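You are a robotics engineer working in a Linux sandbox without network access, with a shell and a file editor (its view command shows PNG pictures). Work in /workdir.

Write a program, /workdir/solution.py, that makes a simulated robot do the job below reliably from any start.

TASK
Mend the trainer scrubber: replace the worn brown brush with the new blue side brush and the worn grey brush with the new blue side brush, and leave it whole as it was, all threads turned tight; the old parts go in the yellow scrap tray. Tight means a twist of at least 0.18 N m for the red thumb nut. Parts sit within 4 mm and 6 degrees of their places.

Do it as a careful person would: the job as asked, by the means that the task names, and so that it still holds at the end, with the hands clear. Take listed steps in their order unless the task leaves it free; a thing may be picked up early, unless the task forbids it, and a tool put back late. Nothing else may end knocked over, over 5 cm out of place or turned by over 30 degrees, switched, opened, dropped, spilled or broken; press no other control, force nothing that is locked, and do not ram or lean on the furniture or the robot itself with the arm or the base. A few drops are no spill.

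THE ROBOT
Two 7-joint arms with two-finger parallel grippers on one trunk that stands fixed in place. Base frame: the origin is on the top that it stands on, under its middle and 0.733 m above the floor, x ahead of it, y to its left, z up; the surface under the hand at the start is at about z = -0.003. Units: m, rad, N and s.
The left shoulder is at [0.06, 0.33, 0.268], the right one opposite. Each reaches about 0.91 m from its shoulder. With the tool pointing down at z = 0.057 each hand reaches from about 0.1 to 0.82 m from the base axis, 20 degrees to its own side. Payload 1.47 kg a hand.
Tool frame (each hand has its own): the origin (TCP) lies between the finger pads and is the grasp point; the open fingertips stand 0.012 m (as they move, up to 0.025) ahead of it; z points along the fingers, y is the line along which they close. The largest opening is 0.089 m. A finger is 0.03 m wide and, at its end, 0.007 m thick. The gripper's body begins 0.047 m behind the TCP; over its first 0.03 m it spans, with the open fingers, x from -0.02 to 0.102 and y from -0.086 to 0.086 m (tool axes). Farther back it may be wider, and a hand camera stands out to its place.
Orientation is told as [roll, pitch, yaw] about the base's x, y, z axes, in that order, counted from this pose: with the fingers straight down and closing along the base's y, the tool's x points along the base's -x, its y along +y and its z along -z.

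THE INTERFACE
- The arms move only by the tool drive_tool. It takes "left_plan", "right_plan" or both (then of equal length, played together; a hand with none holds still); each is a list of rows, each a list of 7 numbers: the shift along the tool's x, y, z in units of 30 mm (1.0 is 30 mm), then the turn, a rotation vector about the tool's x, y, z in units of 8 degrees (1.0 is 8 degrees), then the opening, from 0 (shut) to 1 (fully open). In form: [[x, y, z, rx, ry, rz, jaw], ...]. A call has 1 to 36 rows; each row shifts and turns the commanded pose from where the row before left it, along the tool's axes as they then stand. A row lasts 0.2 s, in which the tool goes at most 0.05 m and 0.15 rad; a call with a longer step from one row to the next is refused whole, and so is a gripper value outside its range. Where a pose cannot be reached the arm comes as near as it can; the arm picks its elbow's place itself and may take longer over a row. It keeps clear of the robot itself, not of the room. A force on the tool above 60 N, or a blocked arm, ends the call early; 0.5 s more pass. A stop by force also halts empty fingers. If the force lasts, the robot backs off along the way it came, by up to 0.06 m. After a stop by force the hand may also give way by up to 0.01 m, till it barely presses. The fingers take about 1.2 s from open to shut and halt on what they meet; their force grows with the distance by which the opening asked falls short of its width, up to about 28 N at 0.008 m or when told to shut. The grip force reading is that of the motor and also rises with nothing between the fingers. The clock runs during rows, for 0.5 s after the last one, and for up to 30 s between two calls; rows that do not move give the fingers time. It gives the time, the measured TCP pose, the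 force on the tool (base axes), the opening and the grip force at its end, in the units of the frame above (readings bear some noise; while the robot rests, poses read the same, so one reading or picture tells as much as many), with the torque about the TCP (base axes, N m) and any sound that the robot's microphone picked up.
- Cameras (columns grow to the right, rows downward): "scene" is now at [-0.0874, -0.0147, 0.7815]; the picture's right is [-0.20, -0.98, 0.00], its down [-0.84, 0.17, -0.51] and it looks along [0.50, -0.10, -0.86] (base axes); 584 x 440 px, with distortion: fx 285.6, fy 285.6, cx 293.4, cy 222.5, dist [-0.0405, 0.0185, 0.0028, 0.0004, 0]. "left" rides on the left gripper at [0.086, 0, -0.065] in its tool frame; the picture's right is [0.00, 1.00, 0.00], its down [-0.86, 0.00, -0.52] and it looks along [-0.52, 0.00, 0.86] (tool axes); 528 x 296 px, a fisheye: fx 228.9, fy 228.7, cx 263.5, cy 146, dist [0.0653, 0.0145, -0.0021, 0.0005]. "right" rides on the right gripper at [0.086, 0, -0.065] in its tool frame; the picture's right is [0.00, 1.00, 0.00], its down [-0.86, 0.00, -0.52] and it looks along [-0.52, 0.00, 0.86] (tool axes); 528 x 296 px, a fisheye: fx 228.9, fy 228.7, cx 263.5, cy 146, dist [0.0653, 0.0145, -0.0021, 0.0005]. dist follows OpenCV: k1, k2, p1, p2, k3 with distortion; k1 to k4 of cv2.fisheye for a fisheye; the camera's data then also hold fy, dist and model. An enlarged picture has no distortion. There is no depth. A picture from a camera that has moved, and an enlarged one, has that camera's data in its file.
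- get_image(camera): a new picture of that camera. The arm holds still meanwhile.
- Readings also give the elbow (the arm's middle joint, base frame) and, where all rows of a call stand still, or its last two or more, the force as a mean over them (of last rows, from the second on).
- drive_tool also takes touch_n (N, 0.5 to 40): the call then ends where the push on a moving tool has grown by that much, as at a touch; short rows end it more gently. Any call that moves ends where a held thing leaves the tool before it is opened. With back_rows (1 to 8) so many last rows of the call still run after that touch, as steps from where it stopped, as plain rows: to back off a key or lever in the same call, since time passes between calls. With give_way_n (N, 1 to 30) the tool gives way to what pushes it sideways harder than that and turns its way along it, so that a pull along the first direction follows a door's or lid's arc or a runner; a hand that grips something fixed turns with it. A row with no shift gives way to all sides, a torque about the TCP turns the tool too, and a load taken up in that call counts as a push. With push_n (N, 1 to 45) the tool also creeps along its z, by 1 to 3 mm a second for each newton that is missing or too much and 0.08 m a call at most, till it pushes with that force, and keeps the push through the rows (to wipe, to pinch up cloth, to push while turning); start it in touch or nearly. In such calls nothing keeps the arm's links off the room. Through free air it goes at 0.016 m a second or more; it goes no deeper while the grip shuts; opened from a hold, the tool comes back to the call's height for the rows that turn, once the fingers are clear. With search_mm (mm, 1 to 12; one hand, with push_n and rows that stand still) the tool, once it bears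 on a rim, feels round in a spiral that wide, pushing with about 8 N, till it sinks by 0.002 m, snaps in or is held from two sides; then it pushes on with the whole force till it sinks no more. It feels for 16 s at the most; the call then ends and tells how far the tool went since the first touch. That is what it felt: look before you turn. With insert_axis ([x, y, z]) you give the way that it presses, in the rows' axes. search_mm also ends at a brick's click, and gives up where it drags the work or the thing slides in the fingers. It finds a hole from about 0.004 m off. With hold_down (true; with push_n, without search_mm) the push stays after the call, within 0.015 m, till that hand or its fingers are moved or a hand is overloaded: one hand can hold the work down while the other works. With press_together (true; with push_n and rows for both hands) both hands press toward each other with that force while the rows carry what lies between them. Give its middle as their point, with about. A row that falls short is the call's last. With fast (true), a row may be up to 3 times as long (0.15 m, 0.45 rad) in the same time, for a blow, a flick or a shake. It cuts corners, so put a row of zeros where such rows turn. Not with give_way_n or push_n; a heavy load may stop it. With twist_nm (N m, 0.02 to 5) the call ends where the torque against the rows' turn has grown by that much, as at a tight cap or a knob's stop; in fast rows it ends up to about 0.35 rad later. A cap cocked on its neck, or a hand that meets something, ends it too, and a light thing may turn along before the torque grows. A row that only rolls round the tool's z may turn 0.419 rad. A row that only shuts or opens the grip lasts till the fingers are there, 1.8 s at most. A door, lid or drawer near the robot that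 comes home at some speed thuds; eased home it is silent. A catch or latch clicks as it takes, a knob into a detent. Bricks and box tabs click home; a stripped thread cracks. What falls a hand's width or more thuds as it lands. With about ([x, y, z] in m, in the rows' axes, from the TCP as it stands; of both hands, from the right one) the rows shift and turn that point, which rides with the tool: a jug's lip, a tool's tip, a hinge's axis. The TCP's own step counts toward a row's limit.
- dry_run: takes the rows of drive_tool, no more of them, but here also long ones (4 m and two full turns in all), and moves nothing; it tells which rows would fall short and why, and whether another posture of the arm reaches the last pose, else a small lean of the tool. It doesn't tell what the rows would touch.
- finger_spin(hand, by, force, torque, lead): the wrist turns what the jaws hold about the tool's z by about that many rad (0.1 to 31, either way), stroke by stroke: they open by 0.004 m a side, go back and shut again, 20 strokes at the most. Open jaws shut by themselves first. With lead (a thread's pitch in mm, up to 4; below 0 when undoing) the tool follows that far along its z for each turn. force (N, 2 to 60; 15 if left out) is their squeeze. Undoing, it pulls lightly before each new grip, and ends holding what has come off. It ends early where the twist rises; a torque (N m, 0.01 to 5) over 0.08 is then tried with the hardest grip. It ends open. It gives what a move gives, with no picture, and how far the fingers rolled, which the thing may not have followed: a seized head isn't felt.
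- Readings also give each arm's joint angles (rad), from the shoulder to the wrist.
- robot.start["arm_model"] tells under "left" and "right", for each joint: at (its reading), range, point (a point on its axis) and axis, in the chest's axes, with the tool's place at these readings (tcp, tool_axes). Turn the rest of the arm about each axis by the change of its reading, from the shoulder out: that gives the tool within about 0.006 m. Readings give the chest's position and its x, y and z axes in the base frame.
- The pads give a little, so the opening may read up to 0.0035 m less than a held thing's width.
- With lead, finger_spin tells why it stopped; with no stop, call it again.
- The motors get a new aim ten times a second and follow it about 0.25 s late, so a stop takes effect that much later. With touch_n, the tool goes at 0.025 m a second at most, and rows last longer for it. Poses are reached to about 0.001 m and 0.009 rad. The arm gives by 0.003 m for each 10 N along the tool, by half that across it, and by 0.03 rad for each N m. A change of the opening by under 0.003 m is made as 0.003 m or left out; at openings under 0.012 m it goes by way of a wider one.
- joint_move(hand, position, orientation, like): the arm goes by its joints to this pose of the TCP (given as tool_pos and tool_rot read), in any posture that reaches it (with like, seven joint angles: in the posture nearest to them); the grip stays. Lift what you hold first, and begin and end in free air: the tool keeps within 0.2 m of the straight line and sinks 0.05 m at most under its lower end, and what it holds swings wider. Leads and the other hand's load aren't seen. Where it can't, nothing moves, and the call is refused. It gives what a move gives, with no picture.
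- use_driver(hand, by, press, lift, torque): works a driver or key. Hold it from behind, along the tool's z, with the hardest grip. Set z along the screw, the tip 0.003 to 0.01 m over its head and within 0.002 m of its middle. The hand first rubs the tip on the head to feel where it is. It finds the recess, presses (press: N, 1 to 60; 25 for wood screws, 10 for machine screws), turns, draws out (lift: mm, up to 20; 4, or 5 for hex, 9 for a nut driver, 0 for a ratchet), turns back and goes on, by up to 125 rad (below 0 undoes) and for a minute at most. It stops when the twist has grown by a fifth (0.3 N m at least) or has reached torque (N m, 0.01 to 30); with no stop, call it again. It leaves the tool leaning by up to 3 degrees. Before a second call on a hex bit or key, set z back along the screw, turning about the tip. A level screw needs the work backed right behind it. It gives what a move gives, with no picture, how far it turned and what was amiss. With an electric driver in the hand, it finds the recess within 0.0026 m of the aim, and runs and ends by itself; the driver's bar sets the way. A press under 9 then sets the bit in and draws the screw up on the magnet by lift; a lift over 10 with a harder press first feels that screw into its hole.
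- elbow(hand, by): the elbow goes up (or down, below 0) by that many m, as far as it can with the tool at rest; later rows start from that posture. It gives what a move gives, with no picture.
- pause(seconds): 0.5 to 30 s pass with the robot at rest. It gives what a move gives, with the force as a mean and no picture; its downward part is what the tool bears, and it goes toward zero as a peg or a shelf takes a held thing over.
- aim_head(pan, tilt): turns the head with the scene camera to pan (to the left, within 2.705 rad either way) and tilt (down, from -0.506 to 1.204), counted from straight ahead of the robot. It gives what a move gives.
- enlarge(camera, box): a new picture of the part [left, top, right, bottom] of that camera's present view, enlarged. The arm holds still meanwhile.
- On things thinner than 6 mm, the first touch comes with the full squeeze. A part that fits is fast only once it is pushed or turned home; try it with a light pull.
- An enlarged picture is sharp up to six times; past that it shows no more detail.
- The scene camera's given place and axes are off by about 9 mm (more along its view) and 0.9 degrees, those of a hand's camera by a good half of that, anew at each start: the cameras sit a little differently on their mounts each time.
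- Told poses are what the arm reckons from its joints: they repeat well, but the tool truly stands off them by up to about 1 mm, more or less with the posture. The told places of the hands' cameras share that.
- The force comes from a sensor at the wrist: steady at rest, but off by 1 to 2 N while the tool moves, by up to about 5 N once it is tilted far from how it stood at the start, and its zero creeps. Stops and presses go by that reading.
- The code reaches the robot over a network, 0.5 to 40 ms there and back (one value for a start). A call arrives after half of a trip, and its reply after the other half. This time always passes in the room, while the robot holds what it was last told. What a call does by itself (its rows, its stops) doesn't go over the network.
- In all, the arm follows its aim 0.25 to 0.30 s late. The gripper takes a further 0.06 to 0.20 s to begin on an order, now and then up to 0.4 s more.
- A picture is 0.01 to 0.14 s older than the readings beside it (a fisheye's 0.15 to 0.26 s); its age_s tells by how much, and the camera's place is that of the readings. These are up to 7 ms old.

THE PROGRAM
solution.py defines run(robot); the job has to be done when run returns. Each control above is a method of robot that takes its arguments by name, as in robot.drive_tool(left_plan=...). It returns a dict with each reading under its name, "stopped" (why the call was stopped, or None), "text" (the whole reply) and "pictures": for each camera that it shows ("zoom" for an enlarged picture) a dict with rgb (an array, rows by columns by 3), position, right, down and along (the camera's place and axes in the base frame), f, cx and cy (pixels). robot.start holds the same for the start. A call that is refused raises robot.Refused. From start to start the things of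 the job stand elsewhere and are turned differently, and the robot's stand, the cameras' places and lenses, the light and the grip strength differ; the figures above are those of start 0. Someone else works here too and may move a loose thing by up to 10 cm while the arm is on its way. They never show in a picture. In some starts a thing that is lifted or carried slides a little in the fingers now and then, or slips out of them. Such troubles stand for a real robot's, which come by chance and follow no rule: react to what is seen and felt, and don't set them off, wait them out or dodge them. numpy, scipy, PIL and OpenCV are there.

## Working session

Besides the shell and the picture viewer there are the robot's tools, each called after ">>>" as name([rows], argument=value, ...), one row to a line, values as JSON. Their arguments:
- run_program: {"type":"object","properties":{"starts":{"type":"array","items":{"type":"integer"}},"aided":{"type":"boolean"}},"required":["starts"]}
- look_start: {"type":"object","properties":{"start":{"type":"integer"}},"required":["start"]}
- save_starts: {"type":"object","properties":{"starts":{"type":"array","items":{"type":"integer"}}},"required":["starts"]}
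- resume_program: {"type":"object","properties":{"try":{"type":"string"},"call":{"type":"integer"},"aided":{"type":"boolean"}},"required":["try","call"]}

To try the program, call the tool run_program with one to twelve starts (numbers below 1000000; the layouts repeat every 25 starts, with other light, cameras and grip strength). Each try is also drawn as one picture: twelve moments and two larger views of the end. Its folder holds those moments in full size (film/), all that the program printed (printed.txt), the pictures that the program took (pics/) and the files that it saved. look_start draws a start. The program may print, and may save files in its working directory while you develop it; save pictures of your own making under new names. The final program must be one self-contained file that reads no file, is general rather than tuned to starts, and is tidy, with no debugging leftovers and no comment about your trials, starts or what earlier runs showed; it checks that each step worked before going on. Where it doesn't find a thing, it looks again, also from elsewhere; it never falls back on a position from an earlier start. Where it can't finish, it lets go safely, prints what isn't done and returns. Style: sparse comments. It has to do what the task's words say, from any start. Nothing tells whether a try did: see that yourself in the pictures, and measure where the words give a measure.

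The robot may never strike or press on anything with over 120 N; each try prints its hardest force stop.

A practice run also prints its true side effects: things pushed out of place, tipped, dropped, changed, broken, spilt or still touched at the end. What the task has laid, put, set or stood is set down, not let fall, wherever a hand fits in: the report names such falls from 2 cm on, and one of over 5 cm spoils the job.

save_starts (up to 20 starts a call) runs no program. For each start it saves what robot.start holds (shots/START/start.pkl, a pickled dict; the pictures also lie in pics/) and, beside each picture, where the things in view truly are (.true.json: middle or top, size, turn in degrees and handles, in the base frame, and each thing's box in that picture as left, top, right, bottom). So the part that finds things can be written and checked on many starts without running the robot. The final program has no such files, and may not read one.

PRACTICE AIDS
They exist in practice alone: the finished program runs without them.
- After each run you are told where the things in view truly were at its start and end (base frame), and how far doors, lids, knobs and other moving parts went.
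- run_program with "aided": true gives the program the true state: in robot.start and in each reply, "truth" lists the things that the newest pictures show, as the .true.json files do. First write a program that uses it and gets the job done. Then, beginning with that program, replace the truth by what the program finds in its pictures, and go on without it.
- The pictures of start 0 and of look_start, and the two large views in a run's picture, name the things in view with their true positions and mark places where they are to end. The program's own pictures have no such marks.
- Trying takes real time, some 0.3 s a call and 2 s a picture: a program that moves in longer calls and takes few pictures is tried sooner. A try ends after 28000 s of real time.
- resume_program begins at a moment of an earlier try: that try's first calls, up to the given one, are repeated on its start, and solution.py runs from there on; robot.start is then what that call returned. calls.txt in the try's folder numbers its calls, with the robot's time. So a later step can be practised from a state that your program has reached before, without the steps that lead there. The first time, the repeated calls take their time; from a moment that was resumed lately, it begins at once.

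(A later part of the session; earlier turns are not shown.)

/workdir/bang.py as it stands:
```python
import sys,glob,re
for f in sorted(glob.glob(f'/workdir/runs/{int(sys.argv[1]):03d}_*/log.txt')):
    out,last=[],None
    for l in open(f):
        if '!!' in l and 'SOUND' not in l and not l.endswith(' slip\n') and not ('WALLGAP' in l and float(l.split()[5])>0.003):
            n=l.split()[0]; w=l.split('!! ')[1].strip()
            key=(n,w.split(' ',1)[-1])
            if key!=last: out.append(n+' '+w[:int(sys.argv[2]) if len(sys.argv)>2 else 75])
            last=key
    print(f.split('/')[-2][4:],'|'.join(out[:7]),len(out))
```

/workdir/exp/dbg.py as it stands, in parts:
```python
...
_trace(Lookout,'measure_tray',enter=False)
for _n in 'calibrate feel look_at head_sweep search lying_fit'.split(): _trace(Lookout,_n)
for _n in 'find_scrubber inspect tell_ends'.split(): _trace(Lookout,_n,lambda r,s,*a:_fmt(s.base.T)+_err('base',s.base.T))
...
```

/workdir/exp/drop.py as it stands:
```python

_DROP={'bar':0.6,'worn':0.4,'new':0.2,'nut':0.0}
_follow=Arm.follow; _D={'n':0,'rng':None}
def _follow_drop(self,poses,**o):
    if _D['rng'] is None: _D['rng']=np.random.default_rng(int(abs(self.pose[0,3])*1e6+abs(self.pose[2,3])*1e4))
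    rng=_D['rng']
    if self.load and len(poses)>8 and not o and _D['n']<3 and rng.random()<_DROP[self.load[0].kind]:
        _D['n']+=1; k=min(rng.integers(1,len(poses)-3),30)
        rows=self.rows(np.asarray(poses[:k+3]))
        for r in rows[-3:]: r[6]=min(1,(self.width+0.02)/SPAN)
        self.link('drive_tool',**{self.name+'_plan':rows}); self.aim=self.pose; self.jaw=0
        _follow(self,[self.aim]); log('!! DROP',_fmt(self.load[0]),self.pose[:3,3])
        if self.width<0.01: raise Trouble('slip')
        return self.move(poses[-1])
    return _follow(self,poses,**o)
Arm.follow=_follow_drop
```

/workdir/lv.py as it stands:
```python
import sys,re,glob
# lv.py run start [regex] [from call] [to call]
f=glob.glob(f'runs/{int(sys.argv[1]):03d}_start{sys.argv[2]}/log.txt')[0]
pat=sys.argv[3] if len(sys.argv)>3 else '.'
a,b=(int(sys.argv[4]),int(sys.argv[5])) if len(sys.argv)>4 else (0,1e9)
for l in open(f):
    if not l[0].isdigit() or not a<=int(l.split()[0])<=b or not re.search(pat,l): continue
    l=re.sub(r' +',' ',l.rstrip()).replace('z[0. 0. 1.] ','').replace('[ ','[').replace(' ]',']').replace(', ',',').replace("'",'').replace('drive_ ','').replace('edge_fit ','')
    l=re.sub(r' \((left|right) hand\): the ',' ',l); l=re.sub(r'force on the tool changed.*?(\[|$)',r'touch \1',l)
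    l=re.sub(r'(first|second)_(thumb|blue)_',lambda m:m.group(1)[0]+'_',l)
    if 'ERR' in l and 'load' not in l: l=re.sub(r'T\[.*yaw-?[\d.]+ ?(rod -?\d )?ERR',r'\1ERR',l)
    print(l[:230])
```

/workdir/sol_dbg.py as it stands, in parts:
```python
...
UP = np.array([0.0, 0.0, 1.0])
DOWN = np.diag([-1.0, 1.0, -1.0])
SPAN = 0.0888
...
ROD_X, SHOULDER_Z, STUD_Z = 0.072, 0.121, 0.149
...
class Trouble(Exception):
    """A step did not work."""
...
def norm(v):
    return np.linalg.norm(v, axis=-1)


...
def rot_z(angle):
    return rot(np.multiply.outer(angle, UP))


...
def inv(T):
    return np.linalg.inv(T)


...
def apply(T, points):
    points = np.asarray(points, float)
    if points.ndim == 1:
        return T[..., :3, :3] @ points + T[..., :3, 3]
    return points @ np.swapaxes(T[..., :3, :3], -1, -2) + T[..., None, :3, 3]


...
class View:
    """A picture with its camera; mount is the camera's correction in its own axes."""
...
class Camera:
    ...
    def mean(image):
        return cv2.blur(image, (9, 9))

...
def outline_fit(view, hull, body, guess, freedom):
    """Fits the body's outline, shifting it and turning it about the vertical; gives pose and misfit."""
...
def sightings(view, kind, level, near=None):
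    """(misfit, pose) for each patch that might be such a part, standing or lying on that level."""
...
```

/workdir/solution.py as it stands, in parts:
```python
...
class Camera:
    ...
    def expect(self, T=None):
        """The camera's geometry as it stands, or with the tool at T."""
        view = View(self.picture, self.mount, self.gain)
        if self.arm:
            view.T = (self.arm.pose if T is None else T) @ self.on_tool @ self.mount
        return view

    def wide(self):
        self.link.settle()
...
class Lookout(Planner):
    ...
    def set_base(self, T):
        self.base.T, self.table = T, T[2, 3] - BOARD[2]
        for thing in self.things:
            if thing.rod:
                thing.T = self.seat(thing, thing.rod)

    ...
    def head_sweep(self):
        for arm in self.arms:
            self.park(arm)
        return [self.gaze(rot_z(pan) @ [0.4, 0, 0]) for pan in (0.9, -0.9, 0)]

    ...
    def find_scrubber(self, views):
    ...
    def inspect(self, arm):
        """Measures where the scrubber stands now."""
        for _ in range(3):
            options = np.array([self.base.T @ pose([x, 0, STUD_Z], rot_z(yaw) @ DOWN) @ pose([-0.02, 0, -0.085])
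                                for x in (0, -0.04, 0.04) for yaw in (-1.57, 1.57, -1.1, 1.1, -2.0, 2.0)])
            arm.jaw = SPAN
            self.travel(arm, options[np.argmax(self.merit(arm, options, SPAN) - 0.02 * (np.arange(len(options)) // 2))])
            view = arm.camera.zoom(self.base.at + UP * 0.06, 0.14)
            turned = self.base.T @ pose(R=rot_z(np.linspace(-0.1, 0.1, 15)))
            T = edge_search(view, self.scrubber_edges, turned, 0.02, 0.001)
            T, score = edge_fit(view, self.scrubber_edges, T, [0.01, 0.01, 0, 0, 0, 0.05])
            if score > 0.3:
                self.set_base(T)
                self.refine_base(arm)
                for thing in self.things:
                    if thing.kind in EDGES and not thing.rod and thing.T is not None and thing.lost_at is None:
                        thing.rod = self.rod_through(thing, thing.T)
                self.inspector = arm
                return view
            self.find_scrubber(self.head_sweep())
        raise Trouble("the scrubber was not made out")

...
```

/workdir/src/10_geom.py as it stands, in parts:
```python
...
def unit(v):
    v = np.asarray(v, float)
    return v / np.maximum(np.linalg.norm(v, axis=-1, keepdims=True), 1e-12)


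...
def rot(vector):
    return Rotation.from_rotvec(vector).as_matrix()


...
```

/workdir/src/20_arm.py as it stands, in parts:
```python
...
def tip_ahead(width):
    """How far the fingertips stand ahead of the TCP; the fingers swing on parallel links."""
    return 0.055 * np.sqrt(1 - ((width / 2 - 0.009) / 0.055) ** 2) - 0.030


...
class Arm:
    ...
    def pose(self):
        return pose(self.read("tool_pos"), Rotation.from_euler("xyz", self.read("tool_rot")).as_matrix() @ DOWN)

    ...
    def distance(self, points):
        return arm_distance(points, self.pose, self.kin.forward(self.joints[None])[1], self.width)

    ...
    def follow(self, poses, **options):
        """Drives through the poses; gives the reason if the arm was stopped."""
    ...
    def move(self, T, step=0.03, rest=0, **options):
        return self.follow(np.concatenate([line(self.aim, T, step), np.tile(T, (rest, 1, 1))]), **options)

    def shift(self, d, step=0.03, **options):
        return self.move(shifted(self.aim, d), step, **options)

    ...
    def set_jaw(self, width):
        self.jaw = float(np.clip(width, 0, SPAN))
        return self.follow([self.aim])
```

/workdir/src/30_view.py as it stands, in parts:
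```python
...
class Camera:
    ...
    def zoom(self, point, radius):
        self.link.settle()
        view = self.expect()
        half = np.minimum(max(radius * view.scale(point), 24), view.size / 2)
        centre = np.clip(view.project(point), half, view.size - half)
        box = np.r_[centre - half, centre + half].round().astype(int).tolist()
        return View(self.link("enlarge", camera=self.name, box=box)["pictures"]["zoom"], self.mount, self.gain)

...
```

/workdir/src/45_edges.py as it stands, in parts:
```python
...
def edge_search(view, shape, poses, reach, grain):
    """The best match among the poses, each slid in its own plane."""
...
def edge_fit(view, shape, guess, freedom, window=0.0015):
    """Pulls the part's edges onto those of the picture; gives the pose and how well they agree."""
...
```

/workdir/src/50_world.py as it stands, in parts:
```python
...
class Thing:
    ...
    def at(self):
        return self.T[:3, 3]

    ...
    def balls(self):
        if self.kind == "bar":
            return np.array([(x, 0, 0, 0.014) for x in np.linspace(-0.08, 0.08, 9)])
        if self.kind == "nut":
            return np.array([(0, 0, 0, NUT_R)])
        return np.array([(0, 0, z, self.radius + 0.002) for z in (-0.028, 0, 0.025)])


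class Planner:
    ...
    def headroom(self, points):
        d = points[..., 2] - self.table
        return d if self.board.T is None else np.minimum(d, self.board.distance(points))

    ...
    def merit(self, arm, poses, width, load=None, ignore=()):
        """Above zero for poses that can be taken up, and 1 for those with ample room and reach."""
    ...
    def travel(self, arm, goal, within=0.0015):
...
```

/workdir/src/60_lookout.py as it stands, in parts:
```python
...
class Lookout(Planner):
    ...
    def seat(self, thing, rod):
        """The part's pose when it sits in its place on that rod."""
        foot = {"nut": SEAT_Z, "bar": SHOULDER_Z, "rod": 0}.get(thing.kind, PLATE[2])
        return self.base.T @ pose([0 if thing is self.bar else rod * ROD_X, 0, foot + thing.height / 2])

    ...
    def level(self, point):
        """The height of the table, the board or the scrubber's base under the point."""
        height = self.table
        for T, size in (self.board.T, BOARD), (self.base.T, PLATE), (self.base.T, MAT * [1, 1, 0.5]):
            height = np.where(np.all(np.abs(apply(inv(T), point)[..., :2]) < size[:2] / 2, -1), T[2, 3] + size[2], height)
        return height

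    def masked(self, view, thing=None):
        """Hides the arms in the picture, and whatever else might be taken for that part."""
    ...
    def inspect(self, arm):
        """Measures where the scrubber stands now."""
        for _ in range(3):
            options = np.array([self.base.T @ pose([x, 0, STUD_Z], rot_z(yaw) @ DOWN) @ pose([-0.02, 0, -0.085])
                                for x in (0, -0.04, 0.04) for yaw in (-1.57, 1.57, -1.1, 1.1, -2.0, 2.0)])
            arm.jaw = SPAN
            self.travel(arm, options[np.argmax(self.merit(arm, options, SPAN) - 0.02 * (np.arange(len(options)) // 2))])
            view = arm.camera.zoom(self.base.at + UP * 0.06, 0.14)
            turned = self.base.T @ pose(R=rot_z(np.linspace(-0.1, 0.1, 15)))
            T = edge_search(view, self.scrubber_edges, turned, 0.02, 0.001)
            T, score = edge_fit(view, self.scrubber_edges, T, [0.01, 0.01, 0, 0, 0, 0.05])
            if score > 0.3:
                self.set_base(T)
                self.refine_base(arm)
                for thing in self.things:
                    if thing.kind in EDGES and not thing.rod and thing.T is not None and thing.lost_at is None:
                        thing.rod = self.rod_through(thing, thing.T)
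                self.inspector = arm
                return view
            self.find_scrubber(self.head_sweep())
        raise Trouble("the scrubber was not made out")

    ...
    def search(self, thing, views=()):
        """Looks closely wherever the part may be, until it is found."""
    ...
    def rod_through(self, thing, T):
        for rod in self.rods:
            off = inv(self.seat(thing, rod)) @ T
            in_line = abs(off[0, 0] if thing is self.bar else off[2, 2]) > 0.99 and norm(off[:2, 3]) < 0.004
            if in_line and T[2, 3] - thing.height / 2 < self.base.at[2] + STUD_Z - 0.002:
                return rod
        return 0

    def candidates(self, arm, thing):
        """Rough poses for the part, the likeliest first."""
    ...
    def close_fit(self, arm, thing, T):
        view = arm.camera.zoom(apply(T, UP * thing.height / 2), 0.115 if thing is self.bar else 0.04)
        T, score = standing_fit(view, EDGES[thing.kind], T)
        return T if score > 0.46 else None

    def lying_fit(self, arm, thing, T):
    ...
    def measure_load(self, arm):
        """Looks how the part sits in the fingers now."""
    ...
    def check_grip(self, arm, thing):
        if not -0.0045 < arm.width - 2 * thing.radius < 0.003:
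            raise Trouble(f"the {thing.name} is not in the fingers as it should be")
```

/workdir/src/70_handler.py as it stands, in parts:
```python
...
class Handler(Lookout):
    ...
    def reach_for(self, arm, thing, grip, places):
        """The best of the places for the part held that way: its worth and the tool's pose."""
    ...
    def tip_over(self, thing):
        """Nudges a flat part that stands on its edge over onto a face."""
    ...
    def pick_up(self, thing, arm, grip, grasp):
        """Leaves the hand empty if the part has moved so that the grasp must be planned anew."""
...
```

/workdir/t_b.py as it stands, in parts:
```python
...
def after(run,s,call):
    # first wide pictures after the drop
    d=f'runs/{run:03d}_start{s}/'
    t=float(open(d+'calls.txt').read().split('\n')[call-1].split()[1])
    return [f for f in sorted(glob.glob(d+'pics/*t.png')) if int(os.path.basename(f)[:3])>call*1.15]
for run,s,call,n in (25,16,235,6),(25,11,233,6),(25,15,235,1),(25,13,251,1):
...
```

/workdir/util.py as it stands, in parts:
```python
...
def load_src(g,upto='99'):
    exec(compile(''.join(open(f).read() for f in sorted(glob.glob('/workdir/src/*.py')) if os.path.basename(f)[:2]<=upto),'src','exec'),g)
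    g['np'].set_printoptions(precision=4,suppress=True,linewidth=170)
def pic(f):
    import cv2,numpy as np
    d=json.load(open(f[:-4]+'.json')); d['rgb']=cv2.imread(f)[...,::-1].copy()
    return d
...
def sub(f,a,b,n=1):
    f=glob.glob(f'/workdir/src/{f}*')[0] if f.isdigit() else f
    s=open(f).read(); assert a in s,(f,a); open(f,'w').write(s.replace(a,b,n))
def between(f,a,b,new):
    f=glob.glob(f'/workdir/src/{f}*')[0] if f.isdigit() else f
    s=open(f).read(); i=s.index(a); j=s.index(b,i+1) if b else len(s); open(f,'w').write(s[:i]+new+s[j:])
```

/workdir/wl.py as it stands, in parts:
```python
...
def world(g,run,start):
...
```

```bash
cd /workdir; cat > /tmp/e.py <<'E'
from util import *
between('60','''        for _ in range(3):
            options = np.array([self.base.T @ pose([x, 0, STUD_Z]''','''            T, score = edge_fit(view, self.scrubber_edges''','''        for attempt in range(4):
            options = np.array([self.base.T @ pose([x, 0, STUD_Z], rot_z(yaw) @ DOWN) @ pose([-0.02, 0, -0.085])
                                for x in (0, -0.04, 0.04) for yaw in (-1.57, 1.57, -1.1, 1.1, -2.0, 2.0)])
            arm.jaw = SPAN
            self.travel(arm, options[np.argmax(self.merit(arm, options, SPAN) - 0.02 * (np.arange(len(options)) // 2))])
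            T = self.base.T
            if attempt % 2:
                view = arm.camera.zoom(T[:3, 3] + UP * 0.06, 0.2)
                T = edge_search(view, self.scrubber_edges, T @ pose(R=rot_z(np.linspace(-0.6, 0.6, 41))), 0.1, 0.003)
            view = arm.camera.zoom(T[:3, 3] + UP * 0.06, 0.14)
            T = edge_search(view, self.scrubber_edges, T @ pose(R=rot_z(np.linspace(-0.1, 0.1, 15))), 0.02, 0.001)
''')
E
sed -n '/^def between/,/^def /p' util.py; cat wl.py | head -30; sed -n 99,111p src/30_view.py
```

```text
def between(f,a,b,new):
    f=glob.glob(f'/workdir/src/{f}*')[0] if f.isdigit() else f
    s=open(f).read(); i=s.index(a); j=s.index(b,i+1) if b else len(s); open(f,'w').write(s[:i]+new+s[j:])
from util import *
def world(g,run,start):
    import numpy as np
    w=pickle.load(open(glob.glob(f'/workdir/runs/{run:03d}_start{start}/world.pkl')[0],'rb'))
    class R: 
        start=w['start']; Refused=KeyError
    m=g['Mender'](g['Link'](R))
    for t,(T,rod) in zip(m.things,w['things']): t.T,t.rod=T,rod
    m.board.T,m.table=w['board'],w['table']
    m.clutter=None if w['clutter'] is None else g['cKDTree'](w['clutter'])
    for a,h,M in zip(m.arms,w['rest'],w['mounts']): a.rest_heading=h; a.camera.mount=M; put(g,a,m.parking(a))
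    m.scene.mount=w['mounts'][2]; m.find_walls()
    for d in w['over']:
        v=g['View'].__new__(g['View']); v.hidden=np.zeros(d['rgb'].shape[:2],np.uint8); v.__dict__.update(d); m.overviews.append(v)
    return m
def put(g,a,T,width=None):
    s=a.link.state; s[a.name+'_tool_pos']=T[:3,3]; s[a.name+'_tool_rot']=g['Rotation'].from_matrix(T[:3,:3]@g['DOWN']).as_euler('xyz')
    s[a.name+'_joint angles']=a.kin.inverse(T[None])[0][0]; a.aim=T
    if width is not None: s[a.name+'_gripper_width']=width
    def wide(self):
        self.link.settle()
        self.picture = self.link("get_image", camera=self.name)["pictures"][self.name]
        return View(self.picture, self.mount, self.gain)

    def zoom(self, point, radius):
        self.link.settle()
        view = self.expect()
        half = np.minimum(max(radius * view.scale(point), 24), view.size / 2)
        centre = np.clip(view.project(point), half, view.size - half)
        box = np.r_[centre - half, centre + half].round().astype(int).tolist()
        return View(self.link("enlarge", camera=self.name, box=box)["pictures"]["zoom"], self.mount, self.gain)
```

```bash
cd /workdir; sed -i 's/                view = arm.camera.zoom(T\[:3, 3\] + UP \* 0.06, 0.2)\r\?$/                turned = T @ pose(R=rot_z(np.linspace(-0.6, 0.6, 41)))/; s/T = edge_search(view, self.scrubber_edges, T @ pose(R=rot_z(np.linspace(-0.6, 0.6, 41))), 0.1, 0.003)/T = edge_search(arm.camera.wide(), self.scrubber_edges, turned, 0.1, 0.003)/' /tmp/e.py
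cat >> /tmp/e.py <<'E'
between('60','''        for T in self.candidates(arm, thing):''','''            if T is not None and not self.is_another''','''        for guess in self.candidates(arm, thing):
            T = self.close_fit(arm, thing, guess) if guess[2, 2] > 0.9 else None
            if T is None and not self.rod_through(thing, guess):
                T = self.outline_fit(arm, thing, guess)
''')
between('60','''    def lying_fit(''','''        ends, scores''','''    def outline_fit(self, arm, thing, T):
        """Tells from a close picture whether the part stands or lies, and which way."""
        view = self.masked(arm.camera.zoom(T[:3, 3], thing.height / 2 + 0.035), thing)
        misfit, T = next(iter(sightings(view, thing.kind, self.level(T[:3, 3]), T[:3, 3])), (1, None))
        if T is not None and T[2, 2] > 0.9:
            return self.close_fit(arm, thing, T)
        if misfit > (0.004 if thing.is_brush else 0.0013):
            return None
        if not thing.is_brush:
            return T
''')
sub('60','self.outline_fit(','self.stance_fit(')
sub('60','def outline_fit(self','def stance_fit(self')
between('70','''            self.measure_load(arm)
            off = (arm.pose @ arm.load[1] - seat)[:3, 3]''','''        raise Trouble(f"the {thing.name} does not go over''','''            if short() > 0.001:
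                self.measure_load(arm)
            if short() < (0.002 if thing in self.nuts else 0.006):
                self.check_grip(arm, thing)
                return pose([*(arm.pose @ arm.load[1])[:2, 3], seat[2, 3]], seat[:3, :3])
            foot = seat[2, 3] + short() - thing.height / 2 - self.base.at[2]
            if min(abs(foot - STUD_Z), abs(foot - SHOULDER_Z)) < 0.005:
                arm.follow([arm.aim] * 3, push_n=6, search_mm=4)
''')
sub('70','''                drop = (arm.pose @ arm.load[1])[2, 3] - seat[2, 3] - gap
''','''                drop = short() - gap
''')
sub('70','''        thing, held = arm.load
        worth, tool = self.reach_for(arm, thing, inv(held), (seat[None], 0))''','''        def short():
            return (arm.pose @ arm.load[1])[2, 3] - seat[2, 3]

        thing, held = arm.load
        worth, tool = self.reach_for(arm, thing, inv(held), (seat[None], 0))''')
E
PYTHONPATH=. python /tmp/e.py; sed -i 's/search lying_fit/search stance_fit/' exp/dbg.py
cat > t_i.py <<'E'
from wl import *
load_src(globals())
import re
for run,s in (26,11),(26,43),(25,13),(25,16):
    m=world(globals(),run,s); d=f'runs/{run:03d}_start{s}/'
    T0=m.base.T.copy(); rng=np.random.default_rng(1); k=0
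    for f in sorted(glob.glob(d+'pics/*t.png')):
        a=m.arms['right' in f]; v=View(pic(f),a.camera.mount,a.camera.gain)
        tool=v.told@inv(a.camera.on_tool); l=apply(inv(T0),tool[:3,3])
        if abs(l[2]-0.234)<0.001 and norm(l[:2])<0.06:
            k+=1
            if k%3: continue
            out=[]
            for state in 'all','none':
                for t in m.nuts+m.worn+[m.bar]: t.rod=0
                if state=='all': m.bar.rod=1
                t0=time.time()
                G=T0@pose([*rng.uniform(-0.07,0.07,2),0],rot_z(rng.uniform(-.4,.4)))
                T=edge_search(v,m.scrubber_edges,G@pose(R=rot_z(np.linspace(-0.6,0.6,41))),0.1,0.003)
                E=inv(T0)@T; out.append((state,(E[:2,3]*1e3).round().tolist(),round(np.degrees(np.arctan2(E[1,0],E[0,0]))),round(time.time()-t0)))
            print(s,f[-13:],out,flush=True)
E
timeout 570 python t_i.py
```

```text
(no output)
```

```bash
cd /workdir; sed -i 's/if abs(l\[2\]-0.234)<0.001 and norm(l\[:2\])<0.06:/if 0.19<l[2]<0.3 and norm(l[:2])<0.12:/; s/if k%3: continue/if k<2 or k>5: continue/' t_i.py; timeout 570 python t_i.py
```

```text
11 049_right.png [('all', [-0.0, 0.0], 1, 10), ('none', [-0.0, 1.0], 0, 6)]
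11 268_right.png [('all', [-14.0, -21.0], 2, 10), ('none', [-21.0, 37.0], 2, 5)]
11 472_right.png [('all', [-0.0, 1.0], 0, 10), ('none', [0.0, 3.0], -1, 6)]
11 577_right.png [('all', [7.0, 2.0], -1, 10), ('none', [2.0, -2.0], 0, 6)]
43 053_right.png [('all', [1.0, 0.0], -1, 10), ('none', [-0.0, 7.0], 5, 6)]
43 192_right.png [('all', [1.0, 2.0], 1, 10), ('none', [-0.0, -4.0], -5, 6)]
43 211_right.png [('all', [-1.0, 1.0], -2, 10), ('none', [0.0, 3.0], -1, 6)]
43 293_right.png [('all', [-6.0, -19.0], 3, 10), ('none', [-91.0, 23.0], 1, 6)]
13 053_right.png [('all', [1.0, 0.0], -1, 9), ('none', [-0.0, 1.0], 0, 5)]
13 284_right.png [('all', [1.0, -17.0], 13, 11), ('none', [-37.0, 28.0], -3, 6)]
16 051_right.png [('all', [1.0, 0.0], -1, 10), ('none', [-0.0, 1.0], 0, 6)]
16 269_right.png [('all', [5.0, 18.0], -17, 9), ('none', [-102.0, 20.0], 0, 5)]
16 283_right.png [('all', [-42.0, -6.0], 3, 9), ('none', [-79.0, -11.0], 4, 6)]
16 290_right.png [('all', [-0.0, 4.0], 1, 10), ('none', [-1.0, 1.0], 0, 5)]
```

```bash
cd /workdir; cat > /tmp/e.py <<'E'
from util import *
sub('60','''        for attempt in range(4):
            options = np.array([self.base.T @ pose([x, 0, STUD_Z]''','''        for widely in False, True, False, True:
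            options = np.array([self.base.T @ pose([x, 0, STUD_Z]''')
sub('60','if attempt % 2:','if widely:')
sub('60','''            if score > 0.3:
                self.set_base(T)''','''            if score > (0.4 if widely else 0.3):
                self.set_base(T)''')
sub('60','''                return view
            self.find_scrubber(self.head_sweep())''','''                return view
            if widely:
                self.find_scrubber(self.head_sweep())''')
E
PYTHONPATH=. python /tmp/e.py; cat src/*.py exp/dbg.py > solution.py; python -c "import solution"; rm -f log.txt
```

```text
(no output)
```

>>> run_program(starts=[11,43], aided=true)

```text
start 11: the program ran to its end; ended at 927 s after 571 calls; force stops 0; side effects: none; picture: runs/027_start11/film.png
truly, at the start (base frame, m): trainer scrubber base middle [0.498, -0.042, 0.08], turned -6.0 degrees; silver tie bar middle [0.498, -0.042, 0.134], turned -6.0 degrees; blue side brush middle [0.29, -0.121, 0.056], turned -18.0 degrees; blue side brush middle [0.31, 0.034, 0.056], turned -6.0 degrees; red thumb nut middle [0.426, -0.034, 0.151], turned 35.0 degrees; red thumb nut middle [0.569, -0.05, 0.151], turned 25.0 degrees; worn brown brush middle [0.426, -0.034, 0.074], turned -6.0 degrees; worn grey brush middle [0.569, -0.05, 0.074], turned -6.0 degrees; scrap tray top [0.883, -0.068, -0.003], turned 12.0 degrees
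truly, at the end (base frame, m): trainer scrubber base middle [0.498, -0.041, 0.08], turned -6.0 degrees; silver tie bar middle [0.498, -0.042, 0.134], turned -7.0 degrees; blue side brush middle [0.426, -0.033, 0.074], turned -21.0 degrees; blue side brush middle [0.569, -0.05, 0.074], turned -20.0 degrees; red thumb nut middle [0.426, -0.033, 0.15], turned 119.0 degrees; red thumb nut middle [0.569, -0.05, 0.15], turned 70.0 degrees; worn brown brush middle [0.874, -0.121, 0.048], turned 28.0 degrees; worn grey brush middle [0.85, -0.025, 0.048], turned -93.0 degrees; scrap tray top [0.883, -0.068, -0.003], turned 12.0 degrees; scrubber leaflet middle [0.626, 0.22, 0.126], turned -12.0 degrees
The scrubber is mended.

start 43: the program ran to its end; ended at 1083 s after 654 calls; force stops 0; side effects: none; picture: runs/027_start43/film.png
truly, at the start (base frame, m): trainer scrubber base middle [0.465, 0.018, 0.077], turned 0.0 degrees; silver tie bar middle [0.465, 0.018, 0.131], turned 0.0 degrees; blue side brush middle [0.249, -0.122, 0.041], turned 116.0 degrees; blue side brush middle [0.468, -0.076, 0.053], turned -72.0 degrees; red thumb nut middle [0.393, 0.018, 0.147], turned 0.0 degrees; red thumb nut middle [0.537, 0.018, 0.149], turned -72.0 degrees; worn brown brush middle [0.393, 0.018, 0.071], turned 0.0 degrees; worn grey brush middle [0.537, 0.018, 0.071], turned 0.0 degrees; scrap tray top [0.835, 0.001, -0.005], turned -13.0 degrees; scrubber leaflet middle [0.55, 0.295, 0.123], turned -5.0 degrees; scrubber work board middle [0.455, 0.028, -0.003], turned 0.0 degrees
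truly, at the end (base frame, m): trainer scrubber base middle [0.464, 0.019, 0.077], turned 0.0 degrees; silver tie bar middle [0.464, 0.02, 0.131], turned 0.0 degrees; blue side brush middle [0.393, 0.019, 0.071], turned 84.0 degrees; blue side brush middle [0.537, 0.019, 0.071], turned -43.0 degrees; red thumb nut middle [0.392, 0.019, 0.147], turned -94.0 degrees; red thumb nut middle [0.536, 0.019, 0.147], turned 69.0 degrees; worn brown brush middle [0.824, -0.047, 0.045], turned 33.0 degrees; worn grey brush middle [0.824, 0.054, 0.045], turned 48.0 degrees; scrap tray top [0.835, 0.001, -0.005], turned -13.0 degrees; scrubber leaflet middle [0.55, 0.295, 0.123], turned -5.0 degrees
The scrubber is mended.
```

```bash
cd /workdir; python bang.py 27 200; python lv.py 27 43 'tip_over|stance_fit =|touch_n: 6' | cut -c1-170 | head -20; python lv.py 26 43 . 338 341 | cut -c1-200 | head; cat src/*.py exp/dbg.py exp/drop.py > solution.py; python -c "import solution"; rm -f log.txt
```

```text
start11 235 travel a part slipped out of the right hand|395 put_on the tie bar does not sit in its place 2
start43 295 travel a part slipped out of the left hand|462 lift a part slipped out of the left hand 2
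338 504s < stud_edges = (T[0.3926 0.0177 0.0776] yaw-0.2,0.5206)
339 504s < stud_edges = (T[0.5371 0.0178 0.0776] yaw-0.2,0.5222)
339 504s < inspect = View ERR base [-0.1 -0.3 0.6] yaw 0.1 tilt 0/0.0
339 504s > pick_up worn_grey_brush left T[0. 0. 0.032] z[-0.766 0. -0.643] yaw180.0 T[0.5369 0.0178 0.1036] z[-0.382 -0.664 -0.643] yaw-119.9
339 504s > travel left T[0.5675 0.0709 0.1551] z[-0.382 -0.664 -0.643] yaw-119.9
340 513s !! WALLGAP left -0.024 [-0.429 0.778 0.815]
341 514s . elbow l {hand: left,by: 0.0436372601929496} [0.5667,0.0739,0.1545] F [-0.4,1.2,-0.6] T [-0.08,-0.03,0.08] w 0.0775 j [0.464,-2.108]
```

>>> run_program(starts=[16,13], aided=true)

```text
start 16: the program ran to its end; ended at 4351 s after 2069 calls; force stops 0; side effects: none; picture: runs/028_start16/film.png
truly, at the start (base frame, m): trainer scrubber base middle [0.487, 0.014, 0.086], turned 1.0 degrees; silver tie bar middle [0.487, 0.014, 0.14], turned 1.0 degrees; blue side brush middle [0.278, -0.128, 0.05], turned -127.0 degrees; blue side brush middle [0.319, 0.034, 0.062], turned -173.0 degrees; red thumb nut middle [0.415, 0.013, 0.159], turned -49.0 degrees; red thumb nut middle [0.559, 0.016, 0.157], turned 153.0 degrees; worn brown brush middle [0.415, 0.013, 0.08], turned 1.0 degrees; worn grey brush middle [0.559, 0.016, 0.08], turned 1.0 degrees; scrap tray top [0.877, 0.03, 0.004], turned -20.0 degrees; scrubber leaflet middle [0.534, 0.305, 0.133], turned 0.0 degrees
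truly, at the end (base frame, m): trainer scrubber base middle [0.487, 0.014, 0.086], turned 1.0 degrees; silver tie bar middle [0.657, -0.125, 0.013], turned -18.0 degrees; blue side brush middle [0.415, 0.012, 0.08], turned 121.0 degrees; blue side brush middle [0.559, 0.016, 0.08], turned 157.0 degrees; red thumb nut middle [0.168, 0.01, 0.008], turned 147.0 degrees; red thumb nut middle [0.394, -0.247, 0.008], turned 71.0 degrees; worn brown brush middle [0.841, -0.012, 0.054], turned 20.0 degrees; worn grey brush middle [0.874, 0.085, 0.054], turned 85.0 degrees; scrap tray top [0.877, 0.03, 0.004], turned -20.0 degrees; scrubber leaflet middle [0.534, 0.305, 0.133], turned 0.0 degrees
Stopped: the tie bar could not be picked up. Not done: put the tie bar back; screw the first thumb nut on tight; screw the second thumb nut on tight.

start 13: the program ran to its end; ended at 1082 s after 662 calls; force stops 0; side effects: none; picture: runs/028_start13/film.png
truly, at the start (base frame, m): trainer scrubber base middle [0.498, 0.069, 0.085], turned 7.0 degrees; silver tie bar middle [0.498, 0.069, 0.139], turned 7.0 degrees; blue side brush middle [0.291, -0.039, 0.061], turned -87.0 degrees; blue side brush middle [0.342, 0.048, 0.061], turned -102.0 degrees; red thumb nut middle [0.427, 0.061, 0.155], turned 7.0 degrees; red thumb nut middle [0.57, 0.078, 0.155], turned 7.0 degrees; worn brown brush middle [0.427, 0.061, 0.079], turned 7.0 degrees; worn grey brush middle [0.57, 0.078, 0.079], turned 7.0 degrees; scrap tray top [0.877, 0.112, 0.003], turned 18.0 degrees; scrubber leaflet middle [0.446, 0.37, 0.131], turned 7.0 degrees; scrubber work board middle [0.487, 0.078, 0.005], turned 7.0 degrees
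truly, at the end (base frame, m): trainer scrubber base middle [0.498, 0.07, 0.085], turned 6.0 degrees; silver tie bar middle [0.498, 0.07, 0.139], turned 6.0 degrees; blue side brush middle [0.426, 0.062, 0.079], turned -36.0 degrees; blue side brush middle [0.569, 0.078, 0.079], turned 21.0 degrees; red thumb nut middle [0.426, 0.062, 0.155], turned -33.0 degrees; red thumb nut middle [0.569, 0.078, 0.155], turned -52.0 degrees; worn brown brush middle [0.84, 0.152, 0.053], turned -27.0 degrees; worn grey brush middle [0.871, 0.056, 0.053], turned -26.0 degrees; scrap tray top [0.877, 0.112, 0.003], turned 18.0 degrees; scrubber leaflet middle [0.446, 0.37, 0.131], turned 7.0 degrees
The scrubber is mended.
```

```bash
cd /workdir; python bang.py 28 200; python lv.py 28 16 'tip_over|measure =|touch_n|!!' | grep -n "" | awk '/tip_over/{f=1} f' | cut -c1-190 | head -24; echo; python lv.py 27 11 . 384 412 | cut -c1-170 | grep -v travel | head -36
```

```text
start13 399 DROP tie_bar [ 0.4858 -0.0511  0.1823]|425 DROP tie_bar [ 0.4854 -0.0529  0.1822]|451 DROP tie_bar [ 0.4618 -0.0396  0.1673] 3
start16 232 DROP tie_bar [ 0.4798 -0.1024  0.1986]|314 DROP first_blue_brush [ 0.325  -0.0566  0.2498]|392 WALLGAP left -0.017 [-0.367  0.819  0.764]|432 pick_up the second blue brush is not in the fingers as it should be|829 fetch the tie bar could not be picked up|1255 fetch the tie bar could not be picked up|1461 fetch the tie bar could not be picked up 10
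61:472 746s > tip_over tie_bar
62:503 822s . r {touch_n: 4} [0.467,-0.3174,0.0482] F [-0.6,-0.1,0.4] T [0.01,-0.11,0.02] w 0.0 j [0.045,0.836]
63:504 824s . r {touch_n: 6} [0.491,-0.2929,0.0489] F [-0.9,-0.4,0.6] T [0.04,-0.15,0.01] w 0.0 j [0.063,0.899]
64:511 828s > tip_over tie_bar
65:519 862s . r {touch_n: 4} [0.4867,-0.301,0.0504] F [-0.5,-0.1,0.2] T [0.0,-0.09,0.01] w 0.0 j [0.049,0.869]
66:520 864s . r {touch_n: 6} [0.5106,-0.2761,0.0508] F [-0.8,-0.3,0.4] T [0.04,-0.14,0.01] w 0.0 j [0.061,0.929]
67:527 868s > tip_over tie_bar
68:536 902s . r {touch_n: 4} [0.4885,-0.2983,0.0564] F [-0.8,-0.1,0.8] T [0.0,-0.15,0.01] w 0.0 j [0.058,0.857]
69:537 904s . r {touch_n: 6} [0.5122,-0.2731,0.0558] F [-1.0,-0.2,0.7] T [0.01,-0.17,0.01] w 0.0 j [0.072,0.916]
70:544 909s > tip_over tie_bar
71:552 941s . r {touch_n: 4} [0.4876,-0.2978,0.0568] F [-0.7,0.1,0.7] T [-0.01,-0.13,0.01] w 0.0 j [0.065,0.846]
72:553 943s . r {touch_n: 6} [0.5113,-0.2731,0.0568] F [-0.7,-0.1,0.4] T [0.01,-0.13,0.01] w 0.0 j [0.079,0.906]
73:560 947s > tip_over tie_bar
74:568 980s . r {touch_n: 4} [0.4867,-0.2978,0.0515] F [-0.6,-0.4,0.4] T [0.05,-0.12,0.02] w 0.0 j [0.07,0.874]
75:569 982s . r {touch_n: 6} [0.5116,-0.273,0.0522] F [-0.5,-0.1,0.6] T [0.01,-0.1,0.03] w 0.0 j [0.082,0.932]
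76:576 987s > tip_over tie_bar
77:606 1068s . r {touch_n: 4} [0.4838,-0.2996,0.0448] F [-0.6,0.0,0.0] T [0.0,-0.11,0.03] w 0.0 j [0.098,0.901]
78:607 1070s . r {touch_n: 6} [0.5083,-0.276,0.0446] F [-0.8,-0.2,0.2] T [0.03,-0.12,0.03] w 0.0 j [0.108,0.96]
79:614 1074s > tip_over tie_bar
80:624 1108s . l {touch_n: 4} [0.5016,-0.092,0.0604] F [-0.1,-1.8,-0.3] T [0.27,0.0,-0.01] w 0.0 j [0.084,0.867]
81:625 1110s . l {touch_n: 6} [0.4993,-0.0574,0.0612] F [0.3,-1.6,-0.4] T [0.25,0.04,0.0] w 0.0 j [0.082,0.827]
82:657 1177s > tip_over tie_bar
83:688 1256s . r {touch_n: 4} [0.5,-0.2836,0.0438] F [-0.2,0.1,0.5] T [-0.02,-0.04,0.03] w 0.0 j [0.052,0.918]
84:689 1258s . r {touch_n: 6} [0.5249,-0.2597,0.0435] F [-0.5,-0.3,0.5] T [0.01,-0.07,0.02] w 0.0 j [0.061,0.97]

384 576s < bar_edges = (T[0.4952 -0.0774 0.1883] z[-0.008 0.001 1.] yaw174.1,0.5826)
384 576s < bar_edges = (T[0.4952 -0.077 0.1894] z[-0.007 0.001 1.] yaw174.1,0.6071)
384 576s < measure_load = True T[-0.0004 -0.0002 0.0186] z[-0.022 0. -1.] yaw180.0ERR bar [0.2 -0.4 -0.7] yaw -179.9 tilt 1/0.5
388 580s . r {touch_n: 4} [0.5,-0.0429,0.1724] F [0.2,-0.1,-1.3] T [0.05,0.06,0.0] w 0.026 j [-0.014,0.667]
389 582s . r {touch_n: 11} [0.4999,-0.0427,0.1618] F [0.2,0.1,-1.1] T [0.0,0.05,0.0] w 0.026 j [-0.012,0.665]
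390 584s . r {touch_n: 7} [0.5002,-0.0424,0.1523] F [-0.2,-0.3,0.9] T [0.03,0.17,0.0] w 0.026 j [-0.012,0.665] row 9 touch 
390 584s < slide_on = T[0.4994 -0.042 0.1343] yaw-6.2
390 584s > let_go right T[0.4994 -0.042 0.1343] yaw-6.2
393 588s > measure right tie_bar
395 589s < bar_edges = (T[0.4997 -0.0421 0.1393] yaw-6.4,0.558)
395 589s < measure = True rod -1 ERR bar [0.7 -0.1 5.3] yaw -0.4 tilt 0/0.0
395 589s !! put_on the tie bar does not sit in its place
395 589s > recover
397 592s > back_out right
397 592s < back_out = True
397 592s > inspect right
400 596s < scrubber_edges = (T[0.4997 -0.0425 0.0058] yaw-6.6,0.5084)
401 596s < stud_edges = (T[0.4276 -0.0349 0.0803] yaw-6.6,0.5344)
402 596s < stud_edges = (T[0.571 -0.0506 0.0803] yaw-6.6,0.5616)
402 596s < inspect = View ERR base [1.3 -0.8 0.3] yaw -0.2 tilt 0/0.0
402 596s > put_on tie_bar 1
402 596s > search tie_bar
402 596s > look_at [0.4993 -0.0428 0.0338] 0.22
403 599s < look_at = right
403 599s > measure right tie_bar
405 600s < bar_edges = (T[0.4997 -0.042 0.1348] yaw-6.5,0.5633)
405 600s < measure = True rod -1 ERR bar [0.7 0. 0.8] yaw -0.5 tilt 0/0.0
405 600s > persist screw_on f_nut -1
405 600s > screw_on f_nut -1
405 600s > fetch f_nut <lambda>
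405 600s > pick_up f_nut right T[0. 0. 0.0181] z[0. 0. -1.] yaw180.0 T[0.1822 -0.0068 0.0199] z[-0. -0. -1.] yaw68.7
407 604s > measure right f_nut
409 605s < nut_edges = (T[0.1862 -0.0108 -0.0061] yaw-111.3,0.01529)
409 605s > stance_fit right f_nut T[0.1822 -0.0068 0.0018] yaw-111.3
412 605s < nut_edges = (T[0.165 -0.1001 0.0027] yaw-2.5,0.5904)
412 605s < measure = True rod 0 ERR nut [1. -0.1 0.7] yaw -117.5 tilt 0/0.0
```

```bash
cd /workdir; cat > /tmp/e.py <<'E'
from util import *
between('70','''    def tip_over(self, thing):''','''    def pick_up(''','''    def tip_over(self, thing):
        """Takes a flat part that stands on its edge by its faces, and leans it until it sinks onto one."""
        self.search(thing)
        if thing.T[2, 2] > 0.6:
            return
        foot, options = np.r_[thing.at[:2], self.level(apply(thing.T, thing.balls()[:, :3])).mean()], []
        back = pose(-UP * 0.06)
        for arm, way, spin in itertools.product(self.arms, (1, -1), (1, -1)):
            fall = way * unit(thing.T[:3, 2] * [1, 1, 0])
            grasp = pose(foot + UP * (1.2 * thing.radius + tip_ahead(thing.height)),
                         rot_z(np.arctan2(fall[1], fall[0]) + spin * np.pi / 2) @ DOWN)
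            leant = pose(foot + UP * 0.018, rot(0.75 * np.cross(UP, fall))) @ pose(-foot) @ grasp
            merit = self.merit(arm, np.array([grasp @ back, grasp, leant, leant @ back]), 0.03, ignore=[thing]).min()
            beside = apply(thing.T, thing.balls()[:, :3]) + fall * 0.022
            room = min(self.distance(beside, [thing]).min(), self.headroom(beside).min())
            options.append((merit * np.clip(room / 0.012, 0.1, 1), arm, grasp, leant))
        worth, arm, grasp, leant = max(options, key=lambda option: option[0])
        if worth <= 0:
            raise Trouble(f"no hand gets at the {thing.name}")
        arm.jaw, thing.lost_at = 0.048, thing.at
        self.travel(arm, grasp @ back)
        if not arm.move(grasp, 0.005, touch_n=4):
            arm.set_jaw(0)
            if abs(arm.width - thing.height) < 0.005 and not arm.shift(UP * 0.018, 0.004, touch_n=6):
                if not arm.move(leant, 0.004, touch_n=8):
                    arm.shift(-UP * 0.02, 0.002, touch_n=3)
            arm.set_jaw(arm.width + 0.008)
        arm.move(arm.aim @ back, 0.008)
        self.search(thing)

''')
E
PYTHONPATH=. python /tmp/e.py; sed -n '/^class Arm/,$p' src/20_arm.py | sed -n '30,110p'; grep -n "def line" -A12 src/10_geom.py; grep -n "tip_over" runs/028_start16/log.txt | head -2;  python lv.py 28 16 'measure =|side_edges|look_at \[' 472 503 | cut -c1-170 | head -30
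```

```text
    def rows(self, poses):
        steps = inv(np.concatenate([self.aim[None], poses[:-1]])) @ poses
        rows = np.c_[steps[:, :3, 3] / 0.03, np.degrees(rotvec(steps[:, :3, :3])) / 8]
        return [row + [float(self.jaw / SPAN)] for row in rows.round(6).tolist()]

    def follow(self, poses, **options):
        """Drives through the poses; gives the reason if the arm was stopped."""
        poses = np.asarray(poses)
        for i in range(0, len(poses), 36):
            part = poses[i:i + 36]
            stopped = self.link("drive_tool", **{f"{self.name}_plan": self.rows(part)}, **options)["stopped"]
            yielded = stopped or "push_n" in options or "give_way_n" in options
            self.aim = self.pose if yielded else part[-1].copy()
            if stopped and "left the tool" in stopped:
                raise Trouble(f"a part slipped out of the {self.name} hand")
            if stopped:
                return stopped
            off = inv(self.pose) @ self.aim
            if norm(off[:3, 3]) > 0.015 or norm(rotvec(off[:3, :3])) > 0.2:
                self.aim = self.pose
                raise Trouble(f"the {self.name} arm fell short of its goal")
        return None

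    def move(self, T, step=0.03, rest=0, **options):
        return self.follow(np.concatenate([line(self.aim, T, step), np.tile(T, (rest, 1, 1))]), **options)

    def shift(self, d, step=0.03, **options):
        return self.move(shifted(self.aim, d), step, **options)

    def roll(self, angle, advance=0.0, turn=0.4, **options):
        s = np.linspace(0, 1, int(np.ceil(abs(angle) / turn)) + 1)[1:]
        if len(s):
            return self.follow(self.aim @ pose(np.outer(s, UP) * advance, rot_z(s * angle)), **options)

    def home_in(self, T, within=0.0005, tries=3):
        """Takes out what the arm is off by, in free air."""
        for _ in range(tries):
            off = inv(self.pose) @ T
            if norm(off[:3, 3]) < within and norm(rotvec(off[:3, :3])) < 14 * within:
                break
            self.aim = self.pose
            self.move(T)

    @property
    def wrist(self):
        """How far the downward hand is rolled from the middle of its range."""
        return wrap(np.arctan2(self.aim[1, 0], self.aim[0, 0]) - self.heading(self.aim[:3, 3]))

    def heading(self, point):
        return np.arctan2(*(point - self.kin.shoulder)[1::-1])

    def above(self, point, wrist=0.0):
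        """The pose with the fingers straight down and the wrist rolled that far."""
        return pose(point, rot_z(self.heading(point) + np.pi + wrist) @ DOWN)

    def set_jaw(self, width):
        self.jaw = float(np.clip(width, 0, SPAN))
        return self.follow([self.aim])


102:def line(A, B, step, turn=0.13):
103-    """Poses after A up to B."""
104-    d, r = B[:3, 3] - A[:3, 3], rotvec(A[:3, :3].T @ B[:3, :3])
105-    n = int(max(1, np.ceil(norm(d) / step), np.ceil(norm(r) / turn)))
106-    s = np.arange(1, n + 1)[:, None] / n
107-    return pose(A[:3, 3] + s * d, A[:3, :3] @ rot(s * r))
108-
109-
110-def ring(radius, z, n=32):
111-    a = np.arange(n) * 2 * np.pi / n
112-    return np.c_[radius * np.cos(a), radius * np.sin(a), np.full(n, z)]
113-
114-
574:472 746s    > tip_over tie_bar
639:511 828s    > tip_over tie_bar
472 746s > look_at [0.4877 -0.2968 0.0392] 0.22
476 750s < bar_side_edges = (T[0.4761 -0.3213 -0.0104] z[0.757 0.653 -0.002] yaw130.7,0.4628)
477 750s < bar_side_edges = (T[0.5005 -0.0833 0.0486] z[0.023 -1. 0.] yaw1.3,0.6676)
478 750s < bar_side_edges = (T[0.3968 -0.3724 0.1462] z[0.049 0.999 -0.] yaw177.2,0.3147)
478 750s > look_at [0.2367 0.009 0.0392] 0.22
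484 768s < bar_side_edges = (T[0.0687 -0.2116 0.0331] z[0.105 0.994 -0.] yaw174.0,0.438)
485 768s < bar_side_edges = (T[0.4524 -0.0211 0.0632] z[0.018 -1. -0.] yaw1.0,0.4676)
486 768s < bar_side_edges = (T[0.0595 0.1356 0.1195] z[0.976 0.216 0.001] yaw102.5,0.3133)
486 768s > look_at [0.7366 0.0211 0.0392] 0.22
491 785s < bar_side_edges = (T[0.6465 0.1368 0.126] z[-0.033 0.999 0.001] yaw-178.1,0.484)
492 785s < bar_side_edges = (T[0.5718 -0.0191 0.0998] z[0.053 -0.999 0.] yaw3.1,0.4528)
493 785s < bar_side_edges = (T[0.6291 0.0235 0.062] z[1. -0.03 -0.] yaw88.3,0.3923)
493 785s > look_at [0.491 -0.1649 0.0392] 0.22
498 802s < bar_side_edges = (T[0.4841 -0.3022 0.0112] z[0.71 0.704 -0.] yaw134.7,0.7048)
499 802s < bar_side_edges = (T[0.2885 -0.3099 0.103] z[0.999 0.042 0.001] yaw92.4,0.4439)
500 802s < bar_side_edges = (T[0.5187 0.0466 0.032] z[0.989 0.148 -0.] yaw98.5,0.4299)
```

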